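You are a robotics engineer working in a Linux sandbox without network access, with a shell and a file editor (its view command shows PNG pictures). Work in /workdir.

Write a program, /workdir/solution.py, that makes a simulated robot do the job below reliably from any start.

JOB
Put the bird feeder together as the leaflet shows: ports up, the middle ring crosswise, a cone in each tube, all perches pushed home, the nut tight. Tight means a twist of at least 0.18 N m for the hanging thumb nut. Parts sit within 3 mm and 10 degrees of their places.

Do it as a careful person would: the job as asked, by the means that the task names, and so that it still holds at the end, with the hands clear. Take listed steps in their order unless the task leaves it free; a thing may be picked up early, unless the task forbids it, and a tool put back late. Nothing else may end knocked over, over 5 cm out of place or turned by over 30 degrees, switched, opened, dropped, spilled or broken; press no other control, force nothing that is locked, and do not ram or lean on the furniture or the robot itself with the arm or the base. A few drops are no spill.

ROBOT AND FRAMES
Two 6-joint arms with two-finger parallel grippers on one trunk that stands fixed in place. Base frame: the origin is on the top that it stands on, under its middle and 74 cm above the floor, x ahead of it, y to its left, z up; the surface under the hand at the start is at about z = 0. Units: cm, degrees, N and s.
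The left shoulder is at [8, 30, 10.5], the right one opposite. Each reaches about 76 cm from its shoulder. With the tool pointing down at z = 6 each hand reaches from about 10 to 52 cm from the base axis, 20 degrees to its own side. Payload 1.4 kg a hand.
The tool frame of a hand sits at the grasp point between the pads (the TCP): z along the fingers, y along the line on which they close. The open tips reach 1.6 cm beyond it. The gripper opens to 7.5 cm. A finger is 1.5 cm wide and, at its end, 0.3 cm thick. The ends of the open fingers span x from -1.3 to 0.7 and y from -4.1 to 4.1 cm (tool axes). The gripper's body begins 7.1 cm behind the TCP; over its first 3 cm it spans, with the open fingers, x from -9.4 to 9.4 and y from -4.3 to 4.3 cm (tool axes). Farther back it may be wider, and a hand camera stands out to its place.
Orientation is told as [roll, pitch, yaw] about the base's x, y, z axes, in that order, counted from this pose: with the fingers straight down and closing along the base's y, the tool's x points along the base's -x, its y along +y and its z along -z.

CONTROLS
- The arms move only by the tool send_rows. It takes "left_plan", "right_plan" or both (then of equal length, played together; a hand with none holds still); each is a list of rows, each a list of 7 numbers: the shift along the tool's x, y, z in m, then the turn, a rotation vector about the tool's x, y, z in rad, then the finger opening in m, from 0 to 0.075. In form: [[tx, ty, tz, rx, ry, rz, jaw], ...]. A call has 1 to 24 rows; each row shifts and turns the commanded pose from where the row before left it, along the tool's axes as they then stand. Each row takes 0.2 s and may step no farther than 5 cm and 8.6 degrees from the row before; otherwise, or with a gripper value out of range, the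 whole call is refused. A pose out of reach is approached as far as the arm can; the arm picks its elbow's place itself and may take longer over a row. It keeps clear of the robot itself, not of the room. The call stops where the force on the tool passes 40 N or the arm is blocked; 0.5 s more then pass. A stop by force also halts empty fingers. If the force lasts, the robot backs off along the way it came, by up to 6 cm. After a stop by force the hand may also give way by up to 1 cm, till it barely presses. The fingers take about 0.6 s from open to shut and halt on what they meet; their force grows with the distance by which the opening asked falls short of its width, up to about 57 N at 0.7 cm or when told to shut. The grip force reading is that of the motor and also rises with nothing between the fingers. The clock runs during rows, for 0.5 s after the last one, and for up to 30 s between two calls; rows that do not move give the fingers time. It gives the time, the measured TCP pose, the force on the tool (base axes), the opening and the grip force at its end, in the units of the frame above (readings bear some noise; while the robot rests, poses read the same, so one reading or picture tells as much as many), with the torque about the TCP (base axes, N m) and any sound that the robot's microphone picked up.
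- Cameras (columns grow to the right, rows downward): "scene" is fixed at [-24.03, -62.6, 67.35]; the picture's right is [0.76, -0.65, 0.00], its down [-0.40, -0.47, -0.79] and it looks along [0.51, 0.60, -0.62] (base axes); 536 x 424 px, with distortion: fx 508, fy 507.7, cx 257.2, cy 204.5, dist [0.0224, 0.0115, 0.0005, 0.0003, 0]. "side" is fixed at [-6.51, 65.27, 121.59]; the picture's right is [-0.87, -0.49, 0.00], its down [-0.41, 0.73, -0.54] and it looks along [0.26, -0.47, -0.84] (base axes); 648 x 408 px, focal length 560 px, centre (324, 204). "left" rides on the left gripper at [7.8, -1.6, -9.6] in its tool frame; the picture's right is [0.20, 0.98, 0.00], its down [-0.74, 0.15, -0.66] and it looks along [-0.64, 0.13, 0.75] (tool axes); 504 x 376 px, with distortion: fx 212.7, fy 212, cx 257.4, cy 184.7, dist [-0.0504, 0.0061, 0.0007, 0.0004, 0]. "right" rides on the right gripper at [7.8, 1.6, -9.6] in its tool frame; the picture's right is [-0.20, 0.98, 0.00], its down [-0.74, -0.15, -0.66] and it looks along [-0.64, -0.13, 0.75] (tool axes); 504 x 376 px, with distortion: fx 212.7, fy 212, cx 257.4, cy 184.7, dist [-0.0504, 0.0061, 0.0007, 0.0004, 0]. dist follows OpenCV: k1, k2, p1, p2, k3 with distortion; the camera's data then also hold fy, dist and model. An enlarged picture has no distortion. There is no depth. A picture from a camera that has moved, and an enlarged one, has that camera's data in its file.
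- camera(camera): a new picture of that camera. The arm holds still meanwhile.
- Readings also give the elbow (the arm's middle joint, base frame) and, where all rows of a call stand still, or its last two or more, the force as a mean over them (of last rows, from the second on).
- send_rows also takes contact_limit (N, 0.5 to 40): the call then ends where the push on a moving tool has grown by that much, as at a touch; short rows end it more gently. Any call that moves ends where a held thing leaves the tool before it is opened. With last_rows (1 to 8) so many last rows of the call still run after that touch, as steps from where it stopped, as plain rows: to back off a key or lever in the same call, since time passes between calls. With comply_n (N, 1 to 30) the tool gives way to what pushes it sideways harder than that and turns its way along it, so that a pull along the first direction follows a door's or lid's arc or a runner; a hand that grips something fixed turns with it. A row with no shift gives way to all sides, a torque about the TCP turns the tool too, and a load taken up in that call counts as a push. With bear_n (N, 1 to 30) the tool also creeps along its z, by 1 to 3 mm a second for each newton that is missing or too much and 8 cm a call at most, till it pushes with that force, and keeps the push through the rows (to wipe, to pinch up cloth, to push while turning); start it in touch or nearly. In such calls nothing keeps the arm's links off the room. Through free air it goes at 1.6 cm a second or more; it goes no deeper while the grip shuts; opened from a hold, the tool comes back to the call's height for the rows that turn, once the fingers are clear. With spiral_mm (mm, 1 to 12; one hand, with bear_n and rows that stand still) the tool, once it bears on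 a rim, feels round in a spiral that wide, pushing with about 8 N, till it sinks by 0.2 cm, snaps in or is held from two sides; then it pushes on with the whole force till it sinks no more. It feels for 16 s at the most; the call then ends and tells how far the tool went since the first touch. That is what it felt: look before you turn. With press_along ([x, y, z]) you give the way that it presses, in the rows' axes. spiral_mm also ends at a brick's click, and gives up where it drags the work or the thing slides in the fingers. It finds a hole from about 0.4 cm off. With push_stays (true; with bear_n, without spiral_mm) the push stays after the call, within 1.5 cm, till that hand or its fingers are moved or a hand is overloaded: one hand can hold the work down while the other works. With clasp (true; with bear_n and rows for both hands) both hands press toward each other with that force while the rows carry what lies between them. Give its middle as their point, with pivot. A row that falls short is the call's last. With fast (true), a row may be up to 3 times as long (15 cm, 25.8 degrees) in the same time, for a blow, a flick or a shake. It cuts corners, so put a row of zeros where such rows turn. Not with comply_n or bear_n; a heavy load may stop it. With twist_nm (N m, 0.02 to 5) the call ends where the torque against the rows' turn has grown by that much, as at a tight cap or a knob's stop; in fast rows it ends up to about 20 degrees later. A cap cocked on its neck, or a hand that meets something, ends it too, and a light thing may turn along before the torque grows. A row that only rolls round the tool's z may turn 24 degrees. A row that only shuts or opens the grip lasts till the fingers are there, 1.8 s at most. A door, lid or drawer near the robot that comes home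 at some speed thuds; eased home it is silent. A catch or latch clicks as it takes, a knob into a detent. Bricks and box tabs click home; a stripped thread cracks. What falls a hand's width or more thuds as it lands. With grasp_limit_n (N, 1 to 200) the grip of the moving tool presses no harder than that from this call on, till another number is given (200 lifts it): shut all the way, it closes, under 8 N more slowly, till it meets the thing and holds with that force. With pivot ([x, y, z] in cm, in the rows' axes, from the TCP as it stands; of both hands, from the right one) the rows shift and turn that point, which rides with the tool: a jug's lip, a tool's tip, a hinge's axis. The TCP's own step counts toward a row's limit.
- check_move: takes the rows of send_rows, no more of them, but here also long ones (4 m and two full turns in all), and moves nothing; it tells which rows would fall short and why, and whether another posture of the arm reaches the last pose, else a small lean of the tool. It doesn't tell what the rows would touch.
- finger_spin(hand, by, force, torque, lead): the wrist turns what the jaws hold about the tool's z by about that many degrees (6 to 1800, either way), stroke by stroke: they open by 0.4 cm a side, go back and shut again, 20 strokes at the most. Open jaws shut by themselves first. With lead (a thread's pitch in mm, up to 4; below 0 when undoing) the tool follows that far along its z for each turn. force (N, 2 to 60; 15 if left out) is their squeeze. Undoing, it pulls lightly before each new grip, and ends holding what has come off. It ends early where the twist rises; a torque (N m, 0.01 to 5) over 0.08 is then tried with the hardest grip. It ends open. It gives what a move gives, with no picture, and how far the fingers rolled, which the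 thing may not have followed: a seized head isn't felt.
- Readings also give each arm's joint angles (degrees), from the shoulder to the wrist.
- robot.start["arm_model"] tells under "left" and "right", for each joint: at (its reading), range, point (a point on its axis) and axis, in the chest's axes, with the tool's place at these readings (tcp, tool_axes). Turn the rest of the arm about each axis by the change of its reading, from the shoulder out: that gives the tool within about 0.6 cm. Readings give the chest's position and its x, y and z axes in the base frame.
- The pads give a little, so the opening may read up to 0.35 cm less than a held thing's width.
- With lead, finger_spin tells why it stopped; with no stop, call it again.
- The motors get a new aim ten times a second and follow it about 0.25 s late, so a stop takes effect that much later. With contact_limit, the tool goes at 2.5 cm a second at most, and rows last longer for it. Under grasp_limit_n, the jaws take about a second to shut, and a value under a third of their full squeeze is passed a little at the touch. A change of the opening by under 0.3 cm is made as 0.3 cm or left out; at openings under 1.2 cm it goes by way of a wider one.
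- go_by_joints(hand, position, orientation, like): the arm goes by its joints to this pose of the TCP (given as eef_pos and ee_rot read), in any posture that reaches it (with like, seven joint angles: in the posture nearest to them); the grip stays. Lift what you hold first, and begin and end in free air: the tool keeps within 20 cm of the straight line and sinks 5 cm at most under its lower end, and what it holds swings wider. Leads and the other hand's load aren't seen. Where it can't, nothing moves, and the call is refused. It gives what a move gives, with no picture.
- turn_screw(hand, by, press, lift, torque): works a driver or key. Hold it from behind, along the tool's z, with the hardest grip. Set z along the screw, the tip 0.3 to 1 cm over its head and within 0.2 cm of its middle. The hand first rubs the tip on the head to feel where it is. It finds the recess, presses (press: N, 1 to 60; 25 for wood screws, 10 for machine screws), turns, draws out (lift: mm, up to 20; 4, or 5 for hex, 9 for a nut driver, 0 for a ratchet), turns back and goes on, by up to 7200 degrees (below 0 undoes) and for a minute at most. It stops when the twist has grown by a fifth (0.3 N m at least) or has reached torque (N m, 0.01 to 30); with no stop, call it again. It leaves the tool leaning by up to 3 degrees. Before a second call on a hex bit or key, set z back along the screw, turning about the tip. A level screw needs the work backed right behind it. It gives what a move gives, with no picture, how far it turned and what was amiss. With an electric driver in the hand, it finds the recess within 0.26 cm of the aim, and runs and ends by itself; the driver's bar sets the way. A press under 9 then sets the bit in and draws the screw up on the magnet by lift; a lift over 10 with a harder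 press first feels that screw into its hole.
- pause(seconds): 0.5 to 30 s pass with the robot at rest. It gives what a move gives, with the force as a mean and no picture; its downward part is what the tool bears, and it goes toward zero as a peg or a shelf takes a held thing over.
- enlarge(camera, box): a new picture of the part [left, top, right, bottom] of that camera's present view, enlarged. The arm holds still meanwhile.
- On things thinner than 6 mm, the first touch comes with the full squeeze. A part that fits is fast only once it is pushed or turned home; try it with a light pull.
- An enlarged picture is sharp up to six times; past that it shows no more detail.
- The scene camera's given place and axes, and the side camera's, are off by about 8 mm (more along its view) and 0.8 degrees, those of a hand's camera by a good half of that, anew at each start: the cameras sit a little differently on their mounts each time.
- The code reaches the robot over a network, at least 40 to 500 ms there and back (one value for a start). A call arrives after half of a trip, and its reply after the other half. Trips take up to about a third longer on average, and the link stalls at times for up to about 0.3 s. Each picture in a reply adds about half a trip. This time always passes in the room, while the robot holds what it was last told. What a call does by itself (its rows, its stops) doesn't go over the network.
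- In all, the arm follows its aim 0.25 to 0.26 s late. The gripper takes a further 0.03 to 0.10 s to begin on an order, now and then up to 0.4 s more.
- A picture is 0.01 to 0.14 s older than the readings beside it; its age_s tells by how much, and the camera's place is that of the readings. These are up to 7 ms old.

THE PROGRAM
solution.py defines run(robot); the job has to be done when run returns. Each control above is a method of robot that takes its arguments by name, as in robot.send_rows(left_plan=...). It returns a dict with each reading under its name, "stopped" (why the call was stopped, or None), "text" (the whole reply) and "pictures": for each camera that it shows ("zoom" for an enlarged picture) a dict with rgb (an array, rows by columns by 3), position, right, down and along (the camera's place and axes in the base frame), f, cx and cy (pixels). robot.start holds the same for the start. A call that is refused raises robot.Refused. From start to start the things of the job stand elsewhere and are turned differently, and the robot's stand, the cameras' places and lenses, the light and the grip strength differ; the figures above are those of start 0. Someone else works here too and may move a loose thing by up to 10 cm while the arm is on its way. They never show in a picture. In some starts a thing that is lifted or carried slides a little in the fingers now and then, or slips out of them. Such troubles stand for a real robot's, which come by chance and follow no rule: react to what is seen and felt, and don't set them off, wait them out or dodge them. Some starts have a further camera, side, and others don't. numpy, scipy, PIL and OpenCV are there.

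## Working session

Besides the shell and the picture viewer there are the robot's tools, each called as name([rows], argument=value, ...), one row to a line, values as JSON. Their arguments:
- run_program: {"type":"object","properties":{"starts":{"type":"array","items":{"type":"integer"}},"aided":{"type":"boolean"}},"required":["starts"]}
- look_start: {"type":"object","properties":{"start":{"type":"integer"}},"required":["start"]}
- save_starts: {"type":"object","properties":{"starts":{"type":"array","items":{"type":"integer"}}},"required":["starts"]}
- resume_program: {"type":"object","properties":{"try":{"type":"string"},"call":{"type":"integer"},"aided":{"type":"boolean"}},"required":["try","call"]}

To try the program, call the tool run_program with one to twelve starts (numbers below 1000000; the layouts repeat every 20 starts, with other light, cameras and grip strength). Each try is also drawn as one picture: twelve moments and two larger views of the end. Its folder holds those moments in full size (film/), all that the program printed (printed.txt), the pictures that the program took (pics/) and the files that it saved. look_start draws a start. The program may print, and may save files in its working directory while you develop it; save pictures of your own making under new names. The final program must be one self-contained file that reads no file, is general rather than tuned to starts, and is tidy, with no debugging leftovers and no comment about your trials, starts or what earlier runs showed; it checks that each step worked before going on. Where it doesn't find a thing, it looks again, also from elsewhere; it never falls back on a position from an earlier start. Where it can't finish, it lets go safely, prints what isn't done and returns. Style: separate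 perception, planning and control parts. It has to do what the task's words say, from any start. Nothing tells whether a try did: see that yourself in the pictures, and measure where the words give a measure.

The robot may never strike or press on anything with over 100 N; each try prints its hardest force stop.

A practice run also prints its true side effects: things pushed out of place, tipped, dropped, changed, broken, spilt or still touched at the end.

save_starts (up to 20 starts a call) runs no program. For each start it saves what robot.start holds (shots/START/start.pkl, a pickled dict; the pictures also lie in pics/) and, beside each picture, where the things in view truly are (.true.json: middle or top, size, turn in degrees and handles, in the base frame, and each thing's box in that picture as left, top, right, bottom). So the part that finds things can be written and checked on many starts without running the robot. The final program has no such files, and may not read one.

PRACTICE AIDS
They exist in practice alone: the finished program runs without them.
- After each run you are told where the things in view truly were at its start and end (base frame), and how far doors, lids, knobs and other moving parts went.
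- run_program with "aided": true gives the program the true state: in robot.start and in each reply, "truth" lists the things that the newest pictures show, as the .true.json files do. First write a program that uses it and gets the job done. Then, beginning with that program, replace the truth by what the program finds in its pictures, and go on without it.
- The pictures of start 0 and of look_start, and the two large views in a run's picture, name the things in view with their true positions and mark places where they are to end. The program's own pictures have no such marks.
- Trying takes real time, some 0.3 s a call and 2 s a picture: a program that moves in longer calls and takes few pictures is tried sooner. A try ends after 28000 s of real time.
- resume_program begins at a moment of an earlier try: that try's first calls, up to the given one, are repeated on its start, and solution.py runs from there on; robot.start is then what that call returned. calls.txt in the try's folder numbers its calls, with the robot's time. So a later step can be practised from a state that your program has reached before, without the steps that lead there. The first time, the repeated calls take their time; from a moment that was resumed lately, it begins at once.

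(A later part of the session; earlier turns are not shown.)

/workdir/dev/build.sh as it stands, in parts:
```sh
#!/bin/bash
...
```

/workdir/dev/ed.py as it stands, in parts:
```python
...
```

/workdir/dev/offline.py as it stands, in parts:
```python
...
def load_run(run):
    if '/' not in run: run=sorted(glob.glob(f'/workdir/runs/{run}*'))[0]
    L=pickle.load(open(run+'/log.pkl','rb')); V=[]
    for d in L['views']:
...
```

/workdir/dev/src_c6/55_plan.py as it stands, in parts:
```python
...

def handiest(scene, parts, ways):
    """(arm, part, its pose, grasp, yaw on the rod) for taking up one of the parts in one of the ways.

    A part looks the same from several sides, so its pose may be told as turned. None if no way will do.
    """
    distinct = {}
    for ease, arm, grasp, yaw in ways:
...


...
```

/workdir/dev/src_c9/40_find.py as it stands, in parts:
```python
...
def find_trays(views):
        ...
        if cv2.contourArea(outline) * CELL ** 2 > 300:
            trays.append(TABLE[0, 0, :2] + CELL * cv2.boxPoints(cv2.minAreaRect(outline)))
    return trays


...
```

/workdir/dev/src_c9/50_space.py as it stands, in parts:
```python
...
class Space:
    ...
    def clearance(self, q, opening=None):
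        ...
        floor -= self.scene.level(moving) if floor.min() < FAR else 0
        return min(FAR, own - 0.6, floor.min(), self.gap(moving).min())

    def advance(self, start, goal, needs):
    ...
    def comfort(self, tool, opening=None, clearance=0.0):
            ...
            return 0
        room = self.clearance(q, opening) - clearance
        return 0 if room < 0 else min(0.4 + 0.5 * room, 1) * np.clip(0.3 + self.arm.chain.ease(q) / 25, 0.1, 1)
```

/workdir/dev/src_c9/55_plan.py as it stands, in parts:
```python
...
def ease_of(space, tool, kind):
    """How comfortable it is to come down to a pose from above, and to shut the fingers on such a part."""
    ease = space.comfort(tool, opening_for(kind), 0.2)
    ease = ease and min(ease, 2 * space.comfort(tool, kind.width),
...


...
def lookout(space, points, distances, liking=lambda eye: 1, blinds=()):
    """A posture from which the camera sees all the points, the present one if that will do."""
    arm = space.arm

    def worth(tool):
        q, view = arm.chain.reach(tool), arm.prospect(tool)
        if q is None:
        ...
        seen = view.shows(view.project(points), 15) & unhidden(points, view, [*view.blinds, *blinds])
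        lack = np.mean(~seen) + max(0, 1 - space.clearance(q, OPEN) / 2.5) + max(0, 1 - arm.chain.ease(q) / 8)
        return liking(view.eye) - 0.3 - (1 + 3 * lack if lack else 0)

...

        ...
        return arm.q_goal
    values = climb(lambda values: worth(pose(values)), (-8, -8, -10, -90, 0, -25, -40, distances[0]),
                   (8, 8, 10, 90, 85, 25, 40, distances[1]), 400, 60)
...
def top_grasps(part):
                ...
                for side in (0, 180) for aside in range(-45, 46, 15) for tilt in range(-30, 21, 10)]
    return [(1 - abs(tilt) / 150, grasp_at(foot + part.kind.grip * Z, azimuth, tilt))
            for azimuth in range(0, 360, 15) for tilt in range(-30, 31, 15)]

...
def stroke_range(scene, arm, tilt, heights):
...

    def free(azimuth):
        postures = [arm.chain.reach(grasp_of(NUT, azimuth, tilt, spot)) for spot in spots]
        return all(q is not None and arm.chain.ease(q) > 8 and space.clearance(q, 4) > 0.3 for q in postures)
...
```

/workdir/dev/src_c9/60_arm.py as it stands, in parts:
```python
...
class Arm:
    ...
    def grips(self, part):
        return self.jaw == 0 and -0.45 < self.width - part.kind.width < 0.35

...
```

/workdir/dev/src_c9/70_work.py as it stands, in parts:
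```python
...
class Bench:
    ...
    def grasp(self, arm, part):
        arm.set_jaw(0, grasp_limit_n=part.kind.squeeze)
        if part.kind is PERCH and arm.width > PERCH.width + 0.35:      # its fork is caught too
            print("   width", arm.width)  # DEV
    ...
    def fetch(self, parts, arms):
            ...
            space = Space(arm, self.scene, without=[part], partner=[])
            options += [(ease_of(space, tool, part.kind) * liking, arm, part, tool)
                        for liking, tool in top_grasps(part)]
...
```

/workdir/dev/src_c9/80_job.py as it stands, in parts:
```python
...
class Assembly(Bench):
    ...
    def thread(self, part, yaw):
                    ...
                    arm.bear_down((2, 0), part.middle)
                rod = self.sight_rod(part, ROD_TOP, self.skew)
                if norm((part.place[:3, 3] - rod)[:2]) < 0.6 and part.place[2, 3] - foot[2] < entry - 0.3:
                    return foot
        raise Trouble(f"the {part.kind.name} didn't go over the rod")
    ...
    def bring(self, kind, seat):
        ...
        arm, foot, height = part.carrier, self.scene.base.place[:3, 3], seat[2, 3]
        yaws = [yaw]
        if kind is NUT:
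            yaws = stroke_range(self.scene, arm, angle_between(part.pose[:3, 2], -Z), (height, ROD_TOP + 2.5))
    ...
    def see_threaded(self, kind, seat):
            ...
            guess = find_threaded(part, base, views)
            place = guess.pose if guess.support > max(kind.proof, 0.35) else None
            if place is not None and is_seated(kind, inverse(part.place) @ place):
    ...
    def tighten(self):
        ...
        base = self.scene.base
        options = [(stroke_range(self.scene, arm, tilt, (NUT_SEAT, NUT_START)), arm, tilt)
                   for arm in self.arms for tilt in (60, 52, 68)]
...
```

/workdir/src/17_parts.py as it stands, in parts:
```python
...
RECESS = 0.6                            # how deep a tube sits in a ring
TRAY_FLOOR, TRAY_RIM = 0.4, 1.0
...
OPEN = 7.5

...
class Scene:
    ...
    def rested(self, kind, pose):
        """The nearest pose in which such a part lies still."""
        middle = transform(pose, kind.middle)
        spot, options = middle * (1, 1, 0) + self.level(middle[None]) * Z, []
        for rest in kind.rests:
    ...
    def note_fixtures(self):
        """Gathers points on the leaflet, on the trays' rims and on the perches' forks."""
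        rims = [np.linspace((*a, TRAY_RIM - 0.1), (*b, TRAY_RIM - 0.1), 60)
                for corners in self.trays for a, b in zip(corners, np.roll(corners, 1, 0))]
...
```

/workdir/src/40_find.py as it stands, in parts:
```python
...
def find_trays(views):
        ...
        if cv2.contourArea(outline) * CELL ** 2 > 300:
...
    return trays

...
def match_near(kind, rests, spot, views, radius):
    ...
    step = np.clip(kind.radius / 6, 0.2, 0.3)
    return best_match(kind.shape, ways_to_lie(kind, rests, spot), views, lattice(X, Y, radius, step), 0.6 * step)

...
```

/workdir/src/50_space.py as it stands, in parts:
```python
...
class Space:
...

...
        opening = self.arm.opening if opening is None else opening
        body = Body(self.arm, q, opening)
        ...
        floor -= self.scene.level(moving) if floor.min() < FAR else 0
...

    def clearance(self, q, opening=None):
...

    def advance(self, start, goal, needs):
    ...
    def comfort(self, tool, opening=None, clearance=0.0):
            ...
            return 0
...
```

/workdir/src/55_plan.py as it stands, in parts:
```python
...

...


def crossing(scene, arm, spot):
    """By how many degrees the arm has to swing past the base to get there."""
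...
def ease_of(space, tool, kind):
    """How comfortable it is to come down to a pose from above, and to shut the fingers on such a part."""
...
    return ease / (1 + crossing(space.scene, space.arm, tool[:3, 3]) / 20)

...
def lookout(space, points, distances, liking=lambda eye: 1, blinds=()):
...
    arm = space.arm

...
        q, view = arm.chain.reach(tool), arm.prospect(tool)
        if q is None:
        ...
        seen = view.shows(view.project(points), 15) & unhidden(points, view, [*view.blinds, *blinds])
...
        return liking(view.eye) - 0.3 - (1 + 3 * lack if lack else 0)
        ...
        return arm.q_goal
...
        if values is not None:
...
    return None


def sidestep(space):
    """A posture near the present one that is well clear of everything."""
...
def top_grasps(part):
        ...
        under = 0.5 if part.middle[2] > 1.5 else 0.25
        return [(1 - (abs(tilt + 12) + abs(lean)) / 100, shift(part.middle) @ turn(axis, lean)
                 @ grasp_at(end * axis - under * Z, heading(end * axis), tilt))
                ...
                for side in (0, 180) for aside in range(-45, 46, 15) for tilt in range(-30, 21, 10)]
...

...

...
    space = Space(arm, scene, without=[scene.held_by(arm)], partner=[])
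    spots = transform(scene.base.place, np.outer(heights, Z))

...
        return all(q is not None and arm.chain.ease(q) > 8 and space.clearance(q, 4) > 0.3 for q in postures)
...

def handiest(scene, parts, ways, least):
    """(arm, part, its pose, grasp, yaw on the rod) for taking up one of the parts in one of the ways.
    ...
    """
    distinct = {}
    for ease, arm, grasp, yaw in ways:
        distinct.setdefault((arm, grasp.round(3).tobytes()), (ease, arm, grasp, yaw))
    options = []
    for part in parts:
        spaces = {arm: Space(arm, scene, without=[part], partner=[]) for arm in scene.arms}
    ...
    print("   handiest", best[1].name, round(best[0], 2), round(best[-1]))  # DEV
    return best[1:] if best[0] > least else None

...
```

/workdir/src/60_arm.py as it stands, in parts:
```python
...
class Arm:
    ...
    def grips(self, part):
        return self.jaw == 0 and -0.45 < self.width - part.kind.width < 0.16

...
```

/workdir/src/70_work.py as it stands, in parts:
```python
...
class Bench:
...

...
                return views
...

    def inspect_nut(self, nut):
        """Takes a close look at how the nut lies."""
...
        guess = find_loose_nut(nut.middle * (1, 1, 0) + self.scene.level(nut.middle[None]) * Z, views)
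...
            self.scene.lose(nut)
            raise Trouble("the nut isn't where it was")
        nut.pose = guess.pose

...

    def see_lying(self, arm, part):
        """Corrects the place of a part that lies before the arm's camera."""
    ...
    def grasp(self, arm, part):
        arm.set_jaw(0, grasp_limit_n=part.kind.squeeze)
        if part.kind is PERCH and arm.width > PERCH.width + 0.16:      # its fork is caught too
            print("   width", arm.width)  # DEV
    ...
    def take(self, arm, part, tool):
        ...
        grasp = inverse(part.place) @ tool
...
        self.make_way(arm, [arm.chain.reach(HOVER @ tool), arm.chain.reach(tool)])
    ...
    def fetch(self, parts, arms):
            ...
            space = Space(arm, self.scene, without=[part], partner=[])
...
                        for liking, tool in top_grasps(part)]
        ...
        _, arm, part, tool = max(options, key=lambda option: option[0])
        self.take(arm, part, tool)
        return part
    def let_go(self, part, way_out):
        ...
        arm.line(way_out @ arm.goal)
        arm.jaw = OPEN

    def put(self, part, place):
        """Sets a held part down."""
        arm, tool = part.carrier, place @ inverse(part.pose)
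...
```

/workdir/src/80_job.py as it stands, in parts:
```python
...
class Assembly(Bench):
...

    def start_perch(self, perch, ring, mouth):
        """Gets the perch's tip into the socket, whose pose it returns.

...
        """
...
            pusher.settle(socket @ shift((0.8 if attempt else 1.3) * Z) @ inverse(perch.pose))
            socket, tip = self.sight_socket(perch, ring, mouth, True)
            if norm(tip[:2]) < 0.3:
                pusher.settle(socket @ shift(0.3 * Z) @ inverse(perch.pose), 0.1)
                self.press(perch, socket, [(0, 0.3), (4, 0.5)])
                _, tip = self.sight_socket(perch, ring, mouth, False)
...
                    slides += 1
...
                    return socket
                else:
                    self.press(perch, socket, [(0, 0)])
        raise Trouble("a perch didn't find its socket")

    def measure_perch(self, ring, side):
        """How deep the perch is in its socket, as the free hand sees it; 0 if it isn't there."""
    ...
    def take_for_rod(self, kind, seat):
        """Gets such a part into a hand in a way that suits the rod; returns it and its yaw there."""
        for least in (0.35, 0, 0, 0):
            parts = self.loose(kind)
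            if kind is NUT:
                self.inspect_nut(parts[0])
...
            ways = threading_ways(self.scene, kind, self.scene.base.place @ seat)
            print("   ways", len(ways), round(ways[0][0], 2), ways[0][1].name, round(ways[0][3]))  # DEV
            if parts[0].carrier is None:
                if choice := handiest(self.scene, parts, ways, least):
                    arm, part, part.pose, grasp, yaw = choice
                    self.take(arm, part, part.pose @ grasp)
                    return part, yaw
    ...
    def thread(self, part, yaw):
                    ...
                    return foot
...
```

```bash
cd /workdir/dev; cat > e31.py <<'E'
from ed import *
# A: separate gaps
sub('50','''    def clearance(self, q, opening=None):
        opening =''','''    def gaps(self, q, opening=None):
        """How far the arm and its load are from the robot itself, from the table and from the things."""
        opening =''')
sub('50','''        return min(FAR, own - 0.6, floor.min(), self.gap(moving).min())
''','''        return np.minimum(FAR, (own - 0.6, floor.min(), self.gap(moving).min()))

    def clearance(self, q, opening=None):
        return self.gaps(q, opening).min()
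''')
between('50','        room = self.clearance(q, opening) - clearance',None,'''        rooms = self.gaps(q, opening) - clearance
        roominess = np.prod(np.minimum((0.3, 0.7, 0.1) + rooms * (0.4, 0.5, 0.6), 1))
        return 0 if rooms.min() < 0 else roominess * np.clip(0.3 + self.arm.chain.ease(q) / 25, 0.1, 1)
''')
sub('55','''def crossing(scene''','''def viewing_opening(kind):
    """An opening with which the fingers leave the view on such a part free."""
    return min(OPEN, 4 * kind.width)


def crossing(scene''')
between('55','    ease = space.comfort(tool, opening_for(kind), 0.2)','    return ease / (1 + crossing','''    ease, wide = 1, opening_for(kind)
    for height, opening, clearance in ((0, wide, 0.2), (0, (wide + kind.width) / 2, 0), (0, kind.width, 0),
                                       (1.5, wide, 0.2), (3, wide, 0.2), (HOVER[2, 3], viewing_opening(kind), 0.2)):
        ease = ease and min(ease, space.comfort(shift(height * Z) @ tool, opening, clearance))
''')
sub('70','''        arm.jaw = OPEN
        self.make_way(arm, [arm.chain.reach(HOVER @ tool), arm.chain.reach(tool)])
        self.go(arm, arm.chain.reach(HOVER @ tool))
        self.see_lying''','''        arm.jaw = viewing_opening(part.kind)
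        self.make_way(arm, [arm.chain.reach(HOVER @ tool), arm.chain.reach(tool)])
        self.go(arm, arm.chain.reach(HOVER @ tool))
        self.see_lying''')
sub('70',"arm.jaw = viewing_opening(part.kind)","arm.set_jaw(viewing_opening(part.kind))")
sub('55','''    return [(1 - abs(tilt) / 150, grasp_at(foot + part.kind.grip * Z, azimuth, tilt))
            for azimuth in range(0, 360, 15) for tilt in range(-30, 31, 15)]''','''    return [(1 - abs(tilt) / 150 - shy / 2, grasp_at(foot + part.kind.grip * Z, azimuth, tilt) @ shift(-shy * X))
            for azimuth in range(0, 360, 10) for tilt in range(-30, 31, 15) for shy in (0, 0.3)]''')
sub('70',"ease_of(space, tool, part.kind) * liking, arm, part, tool)","ease_of(space, tool, part.kind) * liking * CHANCE.uniform(0.95, 1), arm, part, tool)")
sub('60',"self.width - part.kind.width < 0.35","self.width - part.kind.width < 0.16")
sub('70',"arm.width > PERCH.width + 0.35:","arm.width > PERCH.width + 0.16:")
sub('17',"TRAY_FLOOR, TRAY_RIM = 0.4, 1.0\n","TRAY_FLOOR, TRAY_RIM = 0.4, 1.0\nTRAY_SIDES = np.array([26.6, 31.6])     # between the middles of its rims\n")
sub('40','''            trays.append(TABLE[0, 0, :2] + CELL * cv2.boxPoints(cv2.minAreaRect(outline)))
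''','''            middle, sides, angle = cv2.minAreaRect(np.float32(TABLE[0, 0, :2] + CELL * outline))
            sides = np.clip(TRAY_SIDES[np.argsort(sides)], np.subtract(sides, 1), sides)
            trays.append(cv2.boxPoints((middle, tuple(sides), angle)).astype(float))
''')
# B: a perch that slides right in
between('80','    def start_perch(','    def measure_perch(','''    def start_perch(self, perch, ring, mouth):
        """Gets the perch's tip into the socket, whose pose it returns.

        A perch that slides right in under a light push hasn't been taken by the fit, so it is started anew.
        """
        pusher, socket, slides = perch.carrier, ring.place @ mouth, 0
        for attempt in range(12):
            pusher.settle(socket @ shift((0.8 if attempt else 1.3) * Z) @ inverse(perch.pose))
            socket, tip = self.sight_socket(perch, ring, mouth, True)
            if norm(tip[:2]) < 0.3:
                pusher.settle(socket @ shift(0.3 * Z) @ inverse(perch.pose), 0.1)
                self.press(perch, socket, [(0, 0.3), (4, 0.5)])
                _, tip = self.sight_socket(perch, ring, mouth, False)
                if tip[2] < -0.95 and slides < 2:
                    slides += 1
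                    self.press(perch, socket, [(0, 0), (0, -1), (0, -2), (0, -3)])
                elif norm(tip[:2]) < 0.18 and tip[2] < -0.16:
                    return socket
                else:
                    self.press(perch, socket, [(0, 0)])
        raise Trouble("a perch didn't find its socket")

''')
between('70','    def inspect_nut(','    def see_lying(','''    def views_over(self, points):
        """Close views from above of points on the table."""
        middle = points.mean(0)
        for arm in sorted(self.arms, key=lambda arm: norm(arm.foot - middle)):
            if views := self.views_of(arm, points, (17, 30), lambda eye: unit(eye - middle)[2], 2):
                return views
        raise Trouble("no hand can look at a part from above")

    def inspect_nut(self, nut):
        """Takes a close look at how the nut lies."""
        views = self.views_over(nut.middle + lattice(X, Y, 2, 2))
        guess = find_loose_nut(nut.middle * (1, 1, 0) + self.scene.level(nut.middle[None]) * Z, views)
        if guess.support < NUT.proof:
            self.scene.lose(nut)
            raise Trouble("the nut isn't where it was")
        nut.pose = guess.pose

    def inspect_ring(self, ring):
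        """Makes sure that a ring on the table still has both its perches."""
        views = self.views_over(transform(ring.place, np.linspace((-7, 0, 2), (7, 0, 2), 5)))
        if identify(RING, find_lying(ring, views).pose, views).kind is not FULL_RING:
            self.scene.lose(ring)
            raise Trouble("a ring doesn't stand there with both its perches")

''')
sub('80','''                self.inspect_nut(parts[0])
''','''                self.inspect_nut(parts[0])
            if kind is FULL_RING and parts[0].carrier is None:
                self.inspect_ring(parts[0])
''')
# C
sub('80',"place = guess.pose if guess.support > max(kind.proof, 0.35) else None","place = guess.pose if guess.support > max(kind.proof, 0.39) and tint(kind, guess.pose, views) > 0.25 else None")
# E
sub('55','''    def worth(tool):
''','''    def worth(tool, spare=0.0):
''')
sub('55',"lack = np.mean(~seen) + max(0, 1 - space.clearance(q, OPEN) / 2.5) + max(0, 1 - arm.chain.ease(q) / 8)",
"lack = np.maximum(0, (np.mean(~seen) - spare, 1 - space.clearance(q, OPEN) / 2.5, 1 - arm.chain.ease(q) / 8)).sum()")
between('55','    values = climb(lambda values: worth(pose(values))','def sidestep','''    for draws, spare in ((400, 0), (3000, 0), (3000, 0.25)):
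        values = climb(lambda values: worth(pose(values), spare), (-8, -8, -10, -90, 0, -25, -40, distances[0]),
                       (8, 8, 10, 90, 85, 25, 40, distances[1]), draws, 60)
        if values is not None:
            return arm.chain.reach(pose(values))
    return None


''')
sub('55','"""A posture from which the camera sees all the points, the present one if that will do."""','"""A posture from which the camera sees all the points, or else most; the present one if that will do."""')
# F
between('55','def stroke_range(','    def free(azimuth)','''def stroke_range(scene, arm, grasp, heights):
    """The yaws, in clockwise order, through which a hand with that grasp can turn the nut."""
    space = Space(arm, scene, without=[scene.held_by(arm)], partner=[])
    spots = transform(scene.base.place, np.outer(heights, Z))

''')
sub('55','''    def free(azimuth):
        postures = [arm.chain.reach(grasp_of(NUT, azimuth, tilt, spot)) for spot in spots]''','''    def free(yaw):
        postures = [arm.chain.reach(shift(spot) @ turn(Z, yaw) @ grasp) for spot in spots]''')
between('80','        yaws = [yaw]\n','                         + [holding(part, foot + height','''        heights = np.linspace(ROD_TOP + 2.5, height, 5)
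        yaws = stroke_range(self.scene, arm, inverse(part.pose), heights) if kind is NUT else [yaw]
        self.take_places(arm, [holding(part, foot + z * Z, yaws[0]) for z in heights]
''')
sub('80',"stroke_range(self.scene, arm, tilt, (NUT_SEAT, NUT_START))","stroke_range(self.scene, arm, grasp_of(NUT, 0, tilt), (NUT_SEAT, NUT_START))")
# G
sub('80','''                rod = self.sight_rod(part, ROD_TOP, self.skew)
                if norm((part.place[:3, 3] - rod)[:2]) < 0.6 and part.place[2, 3] - foot[2] < entry - 0.3:
''','''                rod, spot = self.sight_rod(part, ROD_TOP, self.skew), part.place[:3, 3]
                if norm((spot - rod)[:2]) < 0.6 and spot[2] < entry + min(foot[2] - 0.3, rod[2] - 0.2):
''')
E
PYTHONPATH=. python3 e31.py; ./build.sh dev/main.py; python3 lint.py
cat > t82.py <<'E'
from t70 import *
def desc(tool): return 'az %d tilt %d'%(heading(tool[:3,0]),angle_between(tool[:3,2],-Z))
for s,step in((101,'step12'),(102,'step12'),(99,'step12'),(97,'step12'),(98,'step12'),(92,'step12')):
    job=ck(f'029_start{s}',step); sc=job.scene; w=[p for p in sc.parts if p.kind is WASHER][0]; t=time.time()
    print(s,w.middle,[heading(np.r_[t[1]-t[0],0]).round() for t in sc.trays])
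    ways=threading_ways(sc,WASHER,sc.base.place@shift(22.4*Z)); c=handiest(sc,[w],ways,0)
    if c:
        arm,_,pose,grasp,_=c; sp=Space(arm,sc,without=[w],partner=[]); q=arm.chain.reach(pose@grasp); print('  direct',desc(pose@grasp),[sp.gaps(q,o) for o in (2.15,3.95)])
    for arm in job.arms:
        sp=Space(arm,sc,without=[w],partner=[]); e,l,tool=max(((ease_of(sp,tool,WASHER)*l,l,tool) for l,tool in top_grasps(w)),key=lambda o:o[0])
        if e: q=arm.chain.reach(tool); print('  top',arm.name,round(e,2),round(l,2),desc(tool),[sp.gaps(q,o) for o in (2.15,3.95)],round(time.time()-t))
E
python3 t82.py
```

```text
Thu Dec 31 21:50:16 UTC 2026
unused []
101 [ 21.16 -42.34   0.8 ] [np.float64(-1.0), np.float64(-5.0)]
   handiest right 0.14 36
  direct az 70 tilt 38 [array([4.74, 0.31, 0.12]), array([4.74, 0.31, 0.62])]
  top right 0.11 1.0 az -150 tilt 0 [array([5.  , 0.3 , 0.05]), array([5. , 0.3, 0.3])] 1
102 [ 44.7  -48.06   0.8 ] [np.float64(-88.0), np.float64(-1.0)]
   handiest right 0.23 42
  direct az -179 tilt 45 [array([5.  , 0.35, 0.54]), array([5.  , 0.35, 0.54])]
  top right 0.11 1.0 az 80 tilt 0 [array([5.  , 0.3 , 0.11]), array([5. , 0.3, 0.4])] 1
99 [ 37.22 -44.52   0.8 ] [np.float64(-90.0), np.float64(0.0)]
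   handiest right 0.76 48
  direct az 90 tilt 45 [array([5.  , 0.35, 1.82]), array([5.  , 0.35, 1.81])]
  top right 0.72 1.0 az -100 tilt 0 [array([5.  , 0.3 , 1.77]), array([5.  , 0.3 , 1.64])] 2
97 [ 49.07 -46.38   0.8 ] [np.float64(-88.0), np.float64(-87.0)]
   handiest right 0.73 42
  direct az 159 tilt 45 [array([5.  , 0.35, 1.96]), array([5.  , 0.35, 1.62])]
  top right 0.52 0.9 az -160 tilt 14 [array([5.  , 0.22, 1.62]), array([5.  , 0.22, 1.39])] 2
98 [ 35.96 -49.4    0.4 ] [np.float64(-89.0), np.float64(-89.0)]
   handiest right 0.31 54
  direct az 100 tilt 38 [array([5.  , 0.31, 0.89]), array([5.  , 0.31, 0.84])]
  top right 0.67 1.0 az 89 tilt 0 [array([5.  , 0.3 , 1.53]), array([5.  , 0.3 , 1.52])] 2
92 [ 26.91 -39.8    0.8 ] [np.float64(-1.0), np.float64(-90.0)]
   handiest right 0.75 42
  direct az 85 tilt 38 [array([5.  , 0.31, 1.55]), array([5.  , 0.31, 1.84])]
  top right 0.7 1.0 az -100 tilt 0 [array([5.  , 0.3 , 1.63]), array([5.  , 0.3 , 1.59])] 2
```

```bash
cd /workdir/dev; grep -n "def hand_pose" -A4 ../src/10_geometry.py; cat > t83.py <<'E'
from t70 import *
from t76 import survey
for s,step in ((101,'step12'),(102,'step12')):
    job=ck(f'029_start{s}',step); sc=job.scene; w=[p for p in sc.parts if p.kind is WASHER][0]; arm=job.arms[1]
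    _,V=survey(f'029_start{s}'); print(sc.trays[1]); sc.trays=find_trays(V); sc.note_fixtures(); print(sc.trays[1],sc.inside_trays(w.middle[None]))
    sp=Space(arm,sc,without=[w],partner=[])
    for az in range(0,360,30):
        row=[]
        for tilt in (-30,0,15,30):
            tool=grasp_at(w.place[:3,3]+.15*Z,az,tilt); q=arm.chain.reach(tool)
            row.append('        -        ' if q is None else '%4.1f %4.1f %4.1f e%.2f'%(*sp.gaps(q,3),ease_of(sp,tool,WASHER)))
        print(az,' | '.join(row))
E
python3 t83.py
```

```text
81:def hand_pose(position, azimuth, tilt):
82-    """A tool that closes level and leans from straight down toward the azimuth."""
83-    return shift(position) @ turn(Z, azimuth) @ turn(Y, -tilt) @ FINGERS_DOWN
84-
85-
[[ 19.01 -55.32]
 [ 51.43 -57.95]
 [ 53.64 -30.71]
 [ 21.22 -28.09]]
[[ 19.34 -54.94]
 [ 50.84 -57.52]
 [ 53.   -31.01]
 [ 21.51 -28.43]] [0.79]
0  5.0  0.2  0.1 e0.00 |  2.2  0.3  0.0 e0.00 |  0.8  0.2  0.1 e0.00 | -1.1  0.3  0.2 e0.00
30  5.0  0.2  0.1 e0.00 |  5.0  0.3  0.3 e0.00 |  4.1  0.2  0.1 e0.00 |  2.6  0.3 -0.0 e0.00
60  5.0  0.2 -0.0 e0.00 |  5.0  0.3  0.0 e0.11 |  4.7  0.2  0.1 e0.12 |  4.3  0.3  0.1 e0.05
90  2.4  0.2  0.1 e0.00 |         -         |         -         |         -        
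120         -         |         -         |         -         |         -        
150         -         |         -         |         -         |         -        
180 -3.8  0.2  0.2 e0.00 |         -         |         -         |         -        
210  0.1  0.2  0.0 e0.00 |  2.5  0.3  0.1 e0.00 |  4.0  0.2 -0.0 e0.00 |         -        
240  5.0  0.2  0.1 e0.00 |  4.9  0.3  0.2 e0.00 |  5.0  0.2  0.3 e0.00 |  5.0  0.3  0.3 e0.08
270  5.0  0.2  0.1 e0.00 |  5.0  0.3  0.4 e0.18 |  5.0  0.2  0.5 e0.15 |  4.1  0.3  0.5 e0.14
300  5.0  0.2  0.0 e0.00 |  3.3  0.3  0.1 e0.00 |  1.3  0.2  0.0 e0.07 |  0.3  0.3  0.1 e0.00
330  5.0  0.2  0.1 e0.00 |  0.8  0.3  0.3 e0.06 | -2.0  0.2  0.2 e0.00 | -3.7  0.3  0.1 e0.00
[[ 13.93 -51.74]
 [ 45.98 -52.04]
 [ 46.23 -25.11]
 [ 14.18 -24.82]]
[[ 14.19 -51.59]
 [ 45.79 -51.91]
 [ 46.07 -25.32]
 [ 14.47 -24.99]] [1.13]
0         -         |  5.0  0.3 -0.0 e0.00 |  5.0  0.2  0.1 e0.00 |  5.0  0.3  0.2 e0.00
30         -         |  5.0  0.3  0.2 e0.09 |  5.0  0.2  0.2 e0.08 |  5.0  0.3  0.1 e0.00
60  5.0  0.2  0.1 e0.00 |  5.0  0.3 -0.0 e0.00 |  5.0  0.2 -0.1 e0.00 |  5.0  0.3  0.0 e0.00
90  5.0  0.2  0.2 e0.00 |  5.0  0.3  0.3 e0.00 |         -         |         -        
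120         -         |         -         |         -         |         -        
150         -         |         -         |         -         |         -        
180         -         |         -         |         -         |         -        
210  5.0  0.2  0.1 e0.00 |         -         |         -         |         -        
240  5.0  0.2  0.1 e0.00 |  5.0  0.3  0.1 e0.00 |  5.0  0.2  0.0 e0.00 |  5.0  0.3  0.2 e0.00
270         -         |  5.0  0.3  0.3 e0.00 |  5.0  0.2  0.3 e0.09 |  5.0  0.3  0.3 e0.09
300         -         |  5.0  0.3  0.0 e0.00 |  5.0  0.2 -0.0 e0.00 |  5.0  0.3 -0.0 e0.00
330         -         |  5.0  0.3  0.2 e0.07 |  5.0  0.2  0.1 e0.09 |  5.0  0.3  0.1 e0.00
```

```bash
cd /workdir/dev; cat > t84.py <<'E'
from t70 import *
from t76 import survey
ims=[]
for s,step in ((101,'step12'),(102,'step12')):
    job,V=survey(f'029_start{s}'); sc=job.scene; w=[p for p in sc.parts if p.kind is WASHER][0]; T=find_trays(V)[1]
    print(w.middle)
    for v in best_views(V,w.middle,4):
        c=v.project(w.middle); k=7; im=cv2.warpAffine(v.rgb,np.array([[k,0,170-k*c[0]],[0,k,170-k*c[1]]]),(340,340),flags=cv2.INTER_CUBIC)
        P=np.concatenate([np.linspace((*a,1),(*b,1),60) for a,b in zip(T,np.roll(T,1,0))])
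        for p in (v.project(P)-c)*k+170: cv2.circle(im,tuple(int(x) for x in p),2,(255,0,0),-1)
        cv2.circle(im,(170,170),2,(255,255,0),-1)
        ims.append(im)
sheet(ims,4)
E
python3 t84.py
```

```text
[ 21.16 -42.34   0.8 ]
[ 44.7  -48.06   0.8 ]
```

View /workdir/dev/m.png

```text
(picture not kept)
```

```bash
cd /workdir/dev; cat > e32.py <<'E'
from ed import *
sub('17','''        middle = transform(pose, kind.middle)
        spot, options =''','''        middle, nudges = transform(pose, kind.middle), lattice(X, Y, 0.6, 0.1)
        on_rim = np.abs(self.inside_trays(middle + nudges)) < kind.radius + 0.2
        middle += nudges[np.argmin(norm(nudges, axis=1) + on_rim)]
        spot, options =''')
sub('17',"(*b, TRAY_RIM - 0.1), 60)","(*b, TRAY_RIM - 0.1), 130)")
sub('55',"(0, (wide + kind.width) / 2, 0), (0, kind.width, 0),","(0, (wide + kind.width) / 2, 0.1), (0, kind.width, 0.1),")
sub('55','''    return [(1 - abs(tilt) / 150 - shy / 2, grasp_at(foot + part.kind.grip * Z, azimuth, tilt) @ shift(-shy * X))
            for azimuth in range(0, 360, 10) for tilt in range(-30, 31, 15) for shy in (0, 0.3)]
''','''    return [(1 - abs(tilt) / 150 - abs(off) / 2, grasp_at(foot + part.kind.grip * Z, azimuth, tilt) @ shift(off * X))
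            for azimuth in range(0, 360, 10) for tilt in range(-30, 31, 15) for off in (0, 0.3, -0.3)]


def from_above(scene, parts, arms):
    """(ease, arm, part, pose of the hand) for the one of the parts that is handiest from above."""
    options = []
    for part, arm in itertools.product(parts, arms):
        space = Space(arm, scene, without=[part], partner=[])
        options += [(ease_of(space, tool, part.kind) * liking * CHANCE.uniform(0.95, 1), arm, part, tool)
                    for liking, tool in top_grasps(part)]
    return max(options, key=lambda option: option[0], default=(0, None, None, None))
''')
between('70','''        options = []
        for part, arm in itertools.product(parts, arms):''','        self.take(arm, part, tool)','''        ease, arm, part, tool = from_above(self.scene, parts, arms)
        if not ease:
            raise Trouble("no part that is needed next can be grasped")
        print("   fetch", arm.name, round(ease, 2))  # DEV
''')
between('55','def handiest(','    distinct = {}','''def handiest(scene, parts, ways):
    """(ease, arm, part, its pose, grasp, yaw on the rod) for taking up one of the parts in one of the ways.

    A part looks the same from several sides, so its pose may be told as turned.
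    """
''')
sub('55',"    return best[1:] if best[0] > least else None","    return best")
sub('80','''                if choice := handiest(self.scene, parts, ways, least):
                    arm, part, part.pose, grasp, yaw = choice
''','''                ease, arm, part, part.pose, grasp, yaw = handiest(self.scene, parts, ways)
                if ease > least or ease > CHANCE.uniform(0.5, 1.2) * from_above(self.scene, parts, self.arms)[0]:
''')
E
PYTHONPATH=. python3 e32.py
cat > t82.py <<'E'
from t70 import *
from t76 import survey
def desc(tool): return 'az %d tilt %d'%(heading(-tool[:3,0]),-np.degrees(np.arcsin(tool[2,0])))
def fresh(s,step):
    job=ck(f'029_start{s}',step); sc=job.scene; sc.trays=find_trays(survey(f'029_start{s}')[1])
    for p in sc.parts[1:]: p.pose=sc.rested(p.kind,p.pose)
    sc.note_fixtures(); return job,sc
if __name__=='__main__':
  for s,step in ((101,'step12'),(102,'step12'),(98,'step12')):
    job,sc=fresh(s,step); w=[p for p in sc.parts if p.kind is WASHER][0]; t=time.time()
    print(s,w.middle,[heading(np.r_[t[1]-t[0],0]).round() for t in sc.trays])
    ways=threading_ways(sc,WASHER,sc.base.place@shift(22.4*Z)); e,arm,_,pose,grasp,_=handiest(sc,[w],ways)
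    if e:
        sp=Space(arm,sc,without=[w],partner=[]); q=arm.chain.reach(pose@grasp); print('  direct',desc(pose@grasp),[sp.gaps(q,o) for o in (2.15,3.95)])
    for k in range(2):
        e,arm,_,tool=from_above(sc,[w],job.arms); sp=Space(arm,sc,without=[w],partner=[])
        if e: q=arm.chain.reach(tool); print('  top',arm.name,round(e,2),desc(tool),transform(inverse(tool),w.middle),[sp.gaps(q,o) for o in (2.15,3.95)],round(time.time()-t))
E
python3 t82.py
cat > t85.py <<'E'
from t82 import *
import sol
sol.print=lambda *a:None
for s in (92,93,94,97,98,99,101,102,103,105):
    job,sc=fresh(s,'step2'); out=[]
    for part in sc.parts:
        if part.kind is PERCH:
            r=[from_above(sc,[part],[a]) for a in job.arms]; e,arm,_,tool=max(r,key=lambda o:o[0])
            out.append('%.2f/%.2f t%d l%d'%(r[0][0],r[1][0],-np.degrees(np.arcsin(tool[2,0])),np.degrees(np.arcsin(tool[2,1]))))
    print(s,' | '.join(out)); out=[]
    for kind,h in((CONE,4.4),(TUBE,4.4),(ROOF,18.8)):
        ways=threading_ways(sc,kind,sc.base.place@shift(h*Z))
        out.append(kind.name+' '+' '.join('%.2f'%handiest(sc,[p],ways)[0] for p in sc.parts if p.kind is kind))
    print('    ',' '.join(out),'ring',' '.join('%.2f'%from_above(sc,[p],job.arms)[0] for p in sc.parts if p.kind is RING),[len(survey_postures(Space(a,sc),job.table_points(a),12)) for a in job.arms])
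E
python3 t85.py
```

```text
101 [ 21.66 -42.64   0.8 ] [np.float64(0.0), np.float64(-5.0)]
   handiest left 0.0 -54
  top right 0.08 az 0 tilt 0 [0.3  0.   1.33] [array([2.85, 0.3 , 0.79]), array([2.85, 0.3 , 0.28])] 1
  top right 0.09 az 0 tilt 0 [0.3  0.   1.33] [array([2.85, 0.3 , 0.79]), array([2.85, 0.3 , 0.28])] 2
102 [ 44.5  -48.06   0.8 ] [np.float64(-88.0), np.float64(-1.0)]
   handiest right 0.22 54
  direct az 0 tilt 45 [array([5.  , 0.35, 0.54]), array([5.  , 0.35, 0.52])]
  top right 0.09 az 0 tilt 29 [0.27 0.   1.36] [array([5.  , 0.25, 0.33]), array([5.  , 0.25, 0.31])] 1
  top right 0.09 az 0 tilt 29 [0.27 0.   1.36] [array([5.  , 0.25, 0.33]), array([5.  , 0.25, 0.31])] 2
98 [ 35.96 -49.4    0.4 ] [np.float64(-89.0), np.float64(-89.0)]
   handiest right 0.36 54
  direct az -79 tilt 38 [array([5.  , 0.31, 1.06]), array([5.  , 0.31, 0.96])]
  top right 0.73 az -90 tilt 0 [0.   0.   1.33] [array([5.  , 0.3 , 1.77]), array([5.  , 0.3 , 1.76])] 2
  top right 0.72 az -90 tilt 0 [0.   0.   1.33] [array([5.  , 0.3 , 1.77]), array([5.  , 0.3 , 1.76])] 4
92 0.00/0.32 t0 l0 | 0.00/0.32 t0 l0 | 0.00/0.32 t0 l0 | 0.00/0.31 t0 l0 | 0.00/0.31 t0 l0 | 0.00/0.32 t0 l0
     cone 0.82 0.92 0.91 tube 0.61 0.44 0.79 roof 0.97 ring 0.85 0.83 0.91 [12, 12]
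93 0.10/0.31 t0 l0 | 0.10/0.32 t0 l0 | 0.09/0.31 t0 l0 | 0.00/0.31 t0 l0 | 0.00/0.31 t0 l0 | 0.00/0.33 t0 l0
     cone 0.92 0.92 0.82 tube 0.91 0.91 0.91 roof 0.43 ring 0.63 0.79 0.83 [12, 12]
94 0.00/0.33 t0 l0 | 0.00/0.31 t0 l0 | 0.00/0.32 t0 l0 | 0.00/0.32 t0 l0 | 0.00/0.32 t0 l0 | 0.00/0.18 t0 l-20
     cone 0.96 0.52 0.95 tube 0.46 0.43 0.32 roof 0.98 ring 0.83 0.56 0.91 [12, 12]
97 0.00/0.31 t0 l0 | 0.00/0.33 t0 l0 | 0.00/0.31 t0 l0 | 0.00/0.31 t0 l0 | 0.00/0.32 t0 l0 | 0.00/0.32 t0 l0
     cone 0.82 0.87 0.90 tube 0.60 0.32 0.47 roof 1.00 ring 0.81 0.91 0.76 [12, 12]
98 0.00/0.32 t0 l0 | 0.00/0.32 t0 l0 | 0.00/0.33 t0 l0 | 0.00/0.33 t0 l0 | 0.00/0.32 t0 l0 | 0.00/0.17 t0 l-19
     cone 0.58 0.92 0.93 tube 0.36 0.45 0.55 roof 0.96 ring 0.53 0.82 0.91 [12, 12]
99 0.00/0.32 t0 l0 | 0.00/0.32 t0 l0 | 0.00/0.32 t0 l0 | 0.00/0.33 t0 l0 | 0.00/0.33 t0 l0 | 0.00/0.18 t-9 l20
     cone 0.47 0.93 0.93 tube 0.45 0.32 0.59 roof 0.99 ring 0.56 0.91 0.82 [12, 12]
101 0.00/0.33 t0 l0 | 0.00/0.31 t0 l0 | 0.00/0.33 t0 l0 | 0.00/0.33 t0 l0 | 0.00/0.32 t0 l0 | 0.00/0.32 t0 l0
     cone 0.90 0.98 0.94 tube 0.63 0.48 0.50 roof 0.99 ring 0.90 0.72 0.92 [12, 12]
102 0.00/0.31 t0 l0 | 0.00/0.32 t0 l0 | 0.00/0.32 t0 l0 | 0.00/0.31 t0 l0 | 0.00/0.32 t0 l0 | 0.00/0.19 t0 l-19
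     cone 0.83 0.87 0.99 tube 0.39 0.49 0.34 roof 0.97 ring 0.85 0.14 0.92 [12, 12]
103 0.00/0.26 t-10 l0 | 0.00/0.33 t0 l0 | 0.00/0.33 t0 l0 | 0.00/0.31 t0 l0 | 0.00/0.18 t-9 l20 | 0.00/0.32 t0 l0
     cone 0.86 0.97 0.60 tube 0.44 0.39 0.59 roof 0.98 ring 0.35 0.91 0.80 [12, 12]
105 0.00/0.31 t0 l0 | 0.00/0.32 t0 l0 | 0.00/0.33 t0 l0 | 0.00/0.32 t0 l0 | 0.00/0.33 t0 l0 | 0.00/0.25 t0 l10
     cone 0.94 0.71 0.97 tube 0.29 0.52 0.46 roof 0.99 ring 0.78 0.92 0.65 [12, 12]
```

```bash
cd /workdir/dev; cat > e33.py <<'E'
from ed import *
sub('55',"(1 - (abs(tilt + 12) + abs(lean)) / 100,","(1 - abs(tilt + 10) / 30 - abs(lean) / 100,")
sub('80',"for least in (0.35, 0, 0, 0):","for least in (0.28, 0, 0, 0):")
E
PYTHONPATH=. python3 e33.py; ls -d ../runs/02[5-8]*; cat > t86.py <<'E'
from t70 import *
import sol,os
sol.print=lambda *a:None
done=set()
for d in sorted(glob.glob('/workdir/runs/02[5-9]*'))[::-1]:
    run=os.path.basename(d); s=int(run.split('start')[1])
    if s%20 in done or not os.path.exists(d+'/log.pkl'): continue
    try: job=ck(run,'step2'); sc=job.scene
    except Exception as e: print(run,'x',e); continue
    done.add(s%20)
    for k,t in enumerate(sc.trays):
        m,sides,a=cv2.minAreaRect(np.float32(t)); sc.trays[k]=cv2.boxPoints((m,tuple(np.clip(TRAY_SIDES[np.argsort(sides)], np.subtract(sides, 1), sides)),a)).astype(float)
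    for p in sc.parts[1:]: p.pose=sc.rested(p.kind,p.pose)
    sc.note_fixtures(); out=[]
    out.append('perch min %.2f'%min(from_above(sc,[p],job.arms)[0] for p in sc.parts if p.kind is PERCH))
    sc.parts=[p for p in sc.parts if p.kind in (BASE,WASHER,NUT)]
    for kind,h in((WASHER,22.4),(NUT,NUT_START)):
        for p in sc.parts:
            if p.kind is kind:
                ways=threading_ways(sc,kind,sc.base.place@shift(h*Z))
                out.append('%s %s in%.1f %.2f/%.2f'%(kind.name,p.middle.round(1),sc.inside_trays(p.middle[None])[0],handiest(sc,[p],ways)[0],from_above(sc,[p],job.arms)[0]))
    print(s%20,run,' | '.join(out),flush=True)
print(set(range(20))-done)
E
python3 t86.py
```

```text
../runs/025_start40
../runs/025_start41
../runs/025_start44
../runs/025_start46
../runs/025_start47
../runs/025_start48
../runs/025_start49
../runs/025_start50
../runs/025_start51
../runs/025_start53
../runs/025_start54
../runs/025_start55
../runs/026_start61
../runs/026_start62
../runs/026_start63
../runs/026_start65
../runs/026_start68
../runs/026_start69
../runs/026_start72
../runs/026_start73
../runs/026_start76
../runs/026_start77
../runs/026_start78
../runs/026_start79
../runs/027_start80
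../runs/027_start81
../runs/027_start82
../runs/027_start83
../runs/027_start85
../runs/027_start86
../runs/027_start87
../runs/027_start89
../runs/027_start90
../runs/027_start91
../runs/028_start84
../runs/028_start88
19 029_start99 perch min 0.18 | washer [ 37.2 -44.5   0.8] in2.4 0.67/0.58 | nut [ 36.6 -38.3   1.2] in8.7 0.84/0.85
18 029_start98 perch min 0.18 | washer [ 36.  -49.4   0.4] in-2.5 0.36/0.75 | nut [ 38.4 -37.4   1.7] in8.6 0.80/0.96
17 029_start97 perch min 0.27 | washer [ 49.1 -46.4   0.8] in2.9 0.64/0.48 | nut [ 48.  -51.6   1.7] in3.8 0.45/0.64
14 029_start94 perch min 0.19 | washer [ 19.1 -37.6   0.8] in3.8 0.00/0.47 | nut [ 40.7 -41.6   1.7] in6.2 0.79/0.96
13 029_start93 perch min 0.26 | washer [27.6 -8.3  0.8] in10.3 0.08/0.20 | nut [ 36.9 -16.3   1.7] in8.2 0.89/0.96
12 029_start92 perch min 0.26 | washer [ 27.1 -39.7   0.8] in8.3 0.75/0.68 | nut [ 45.9 -54.8   1.3] in-2.7 0.00/0.14
5 029_start105 perch min 0.22 | washer [ 37.  -42.    0.8] in4.3 0.76/0.75 | nut [ 37.1 -48.5   1.3] in-2.2 0.05/0.13
3 029_start103 perch min 0.18 | washer [ 29.7 -25.9   0.8] in5.7 0.64/0.70 | nut [ 33.5 -49.1   1.3] in-2.4 0.25/0.24
2 029_start102 perch min 0.18 | washer [ 44.4 -48.1   0.8] in1.4 0.25/0.11 | nut [ 35.1 -54.1   1.3] in-2.3 0.00/0.12
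1 029_start101 perch min 0.26 | washer [ 21.2 -42.3   0.8] in0.6 0.20/0.15 | nut [ 42.5 -49.6   1.2] in7.3 0.83/0.85
8 028_start88 perch min 0.19 | washer [ 25.9 -38.7   0.8] in10.8 0.73/0.63 | nut [ 42.5 -44.2   1.7] in3.9 0.62/0.65
4 028_start84 perch min 0.21 | washer [ 44.3 -49.3   0.4] in-2.5 0.55/0.63 | nut [ 34.9 -41.2   1.2] in5.6 0.84/0.85
11 027_start91 perch min 0.22 | washer [ 22.6 -36.2   0.8] in6.1 0.11/0.26 | nut [ 41.3 -45.2   1.7] in8.3 0.79/0.91
10 027_start90 perch min 0.18 | washer [ 20.8 -44.3   0.8] in2.8 0.20/0.39 | nut [ 38.7 -51.8   1.3] in-4.9 0.00/0.82
9 027_start89 perch min 0.27 | washer [ 26.7 -41.4   0.8] in8.0 0.66/0.71 | nut [ 39.3 -49.2   1.2] in5.4 0.85/0.84
7 027_start87 perch min 0.26 | washer [ 26.3 -35.    0.8] in10.1 0.66/0.72 | nut [ 44.  -41.4   1.7] in3.8 0.00/0.98
6 027_start86 perch min 0.19 | washer [ 21.1 -49.3   0.4] in-2.7 0.53/0.74 | nut [ 34.2 -41.    1.2] in5.4 0.87/0.85
0 027_start80 perch min 0.26 | washer [ 24.1 -43.2   0.8] in3.4 0.14/0.25 | nut [ 39.4 -41.    1.2] in5.6 0.86/0.85
16 026_start76 perch min 0.00 | washer [ 33.6 -49.9   0.4] in-2.6 0.55/0.75 | nut [ 41.8 -40.2   1.7] in7.1 0.80/0.96
025_start55 x 'Scene' object has no attribute 'mounted'
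{15}
```

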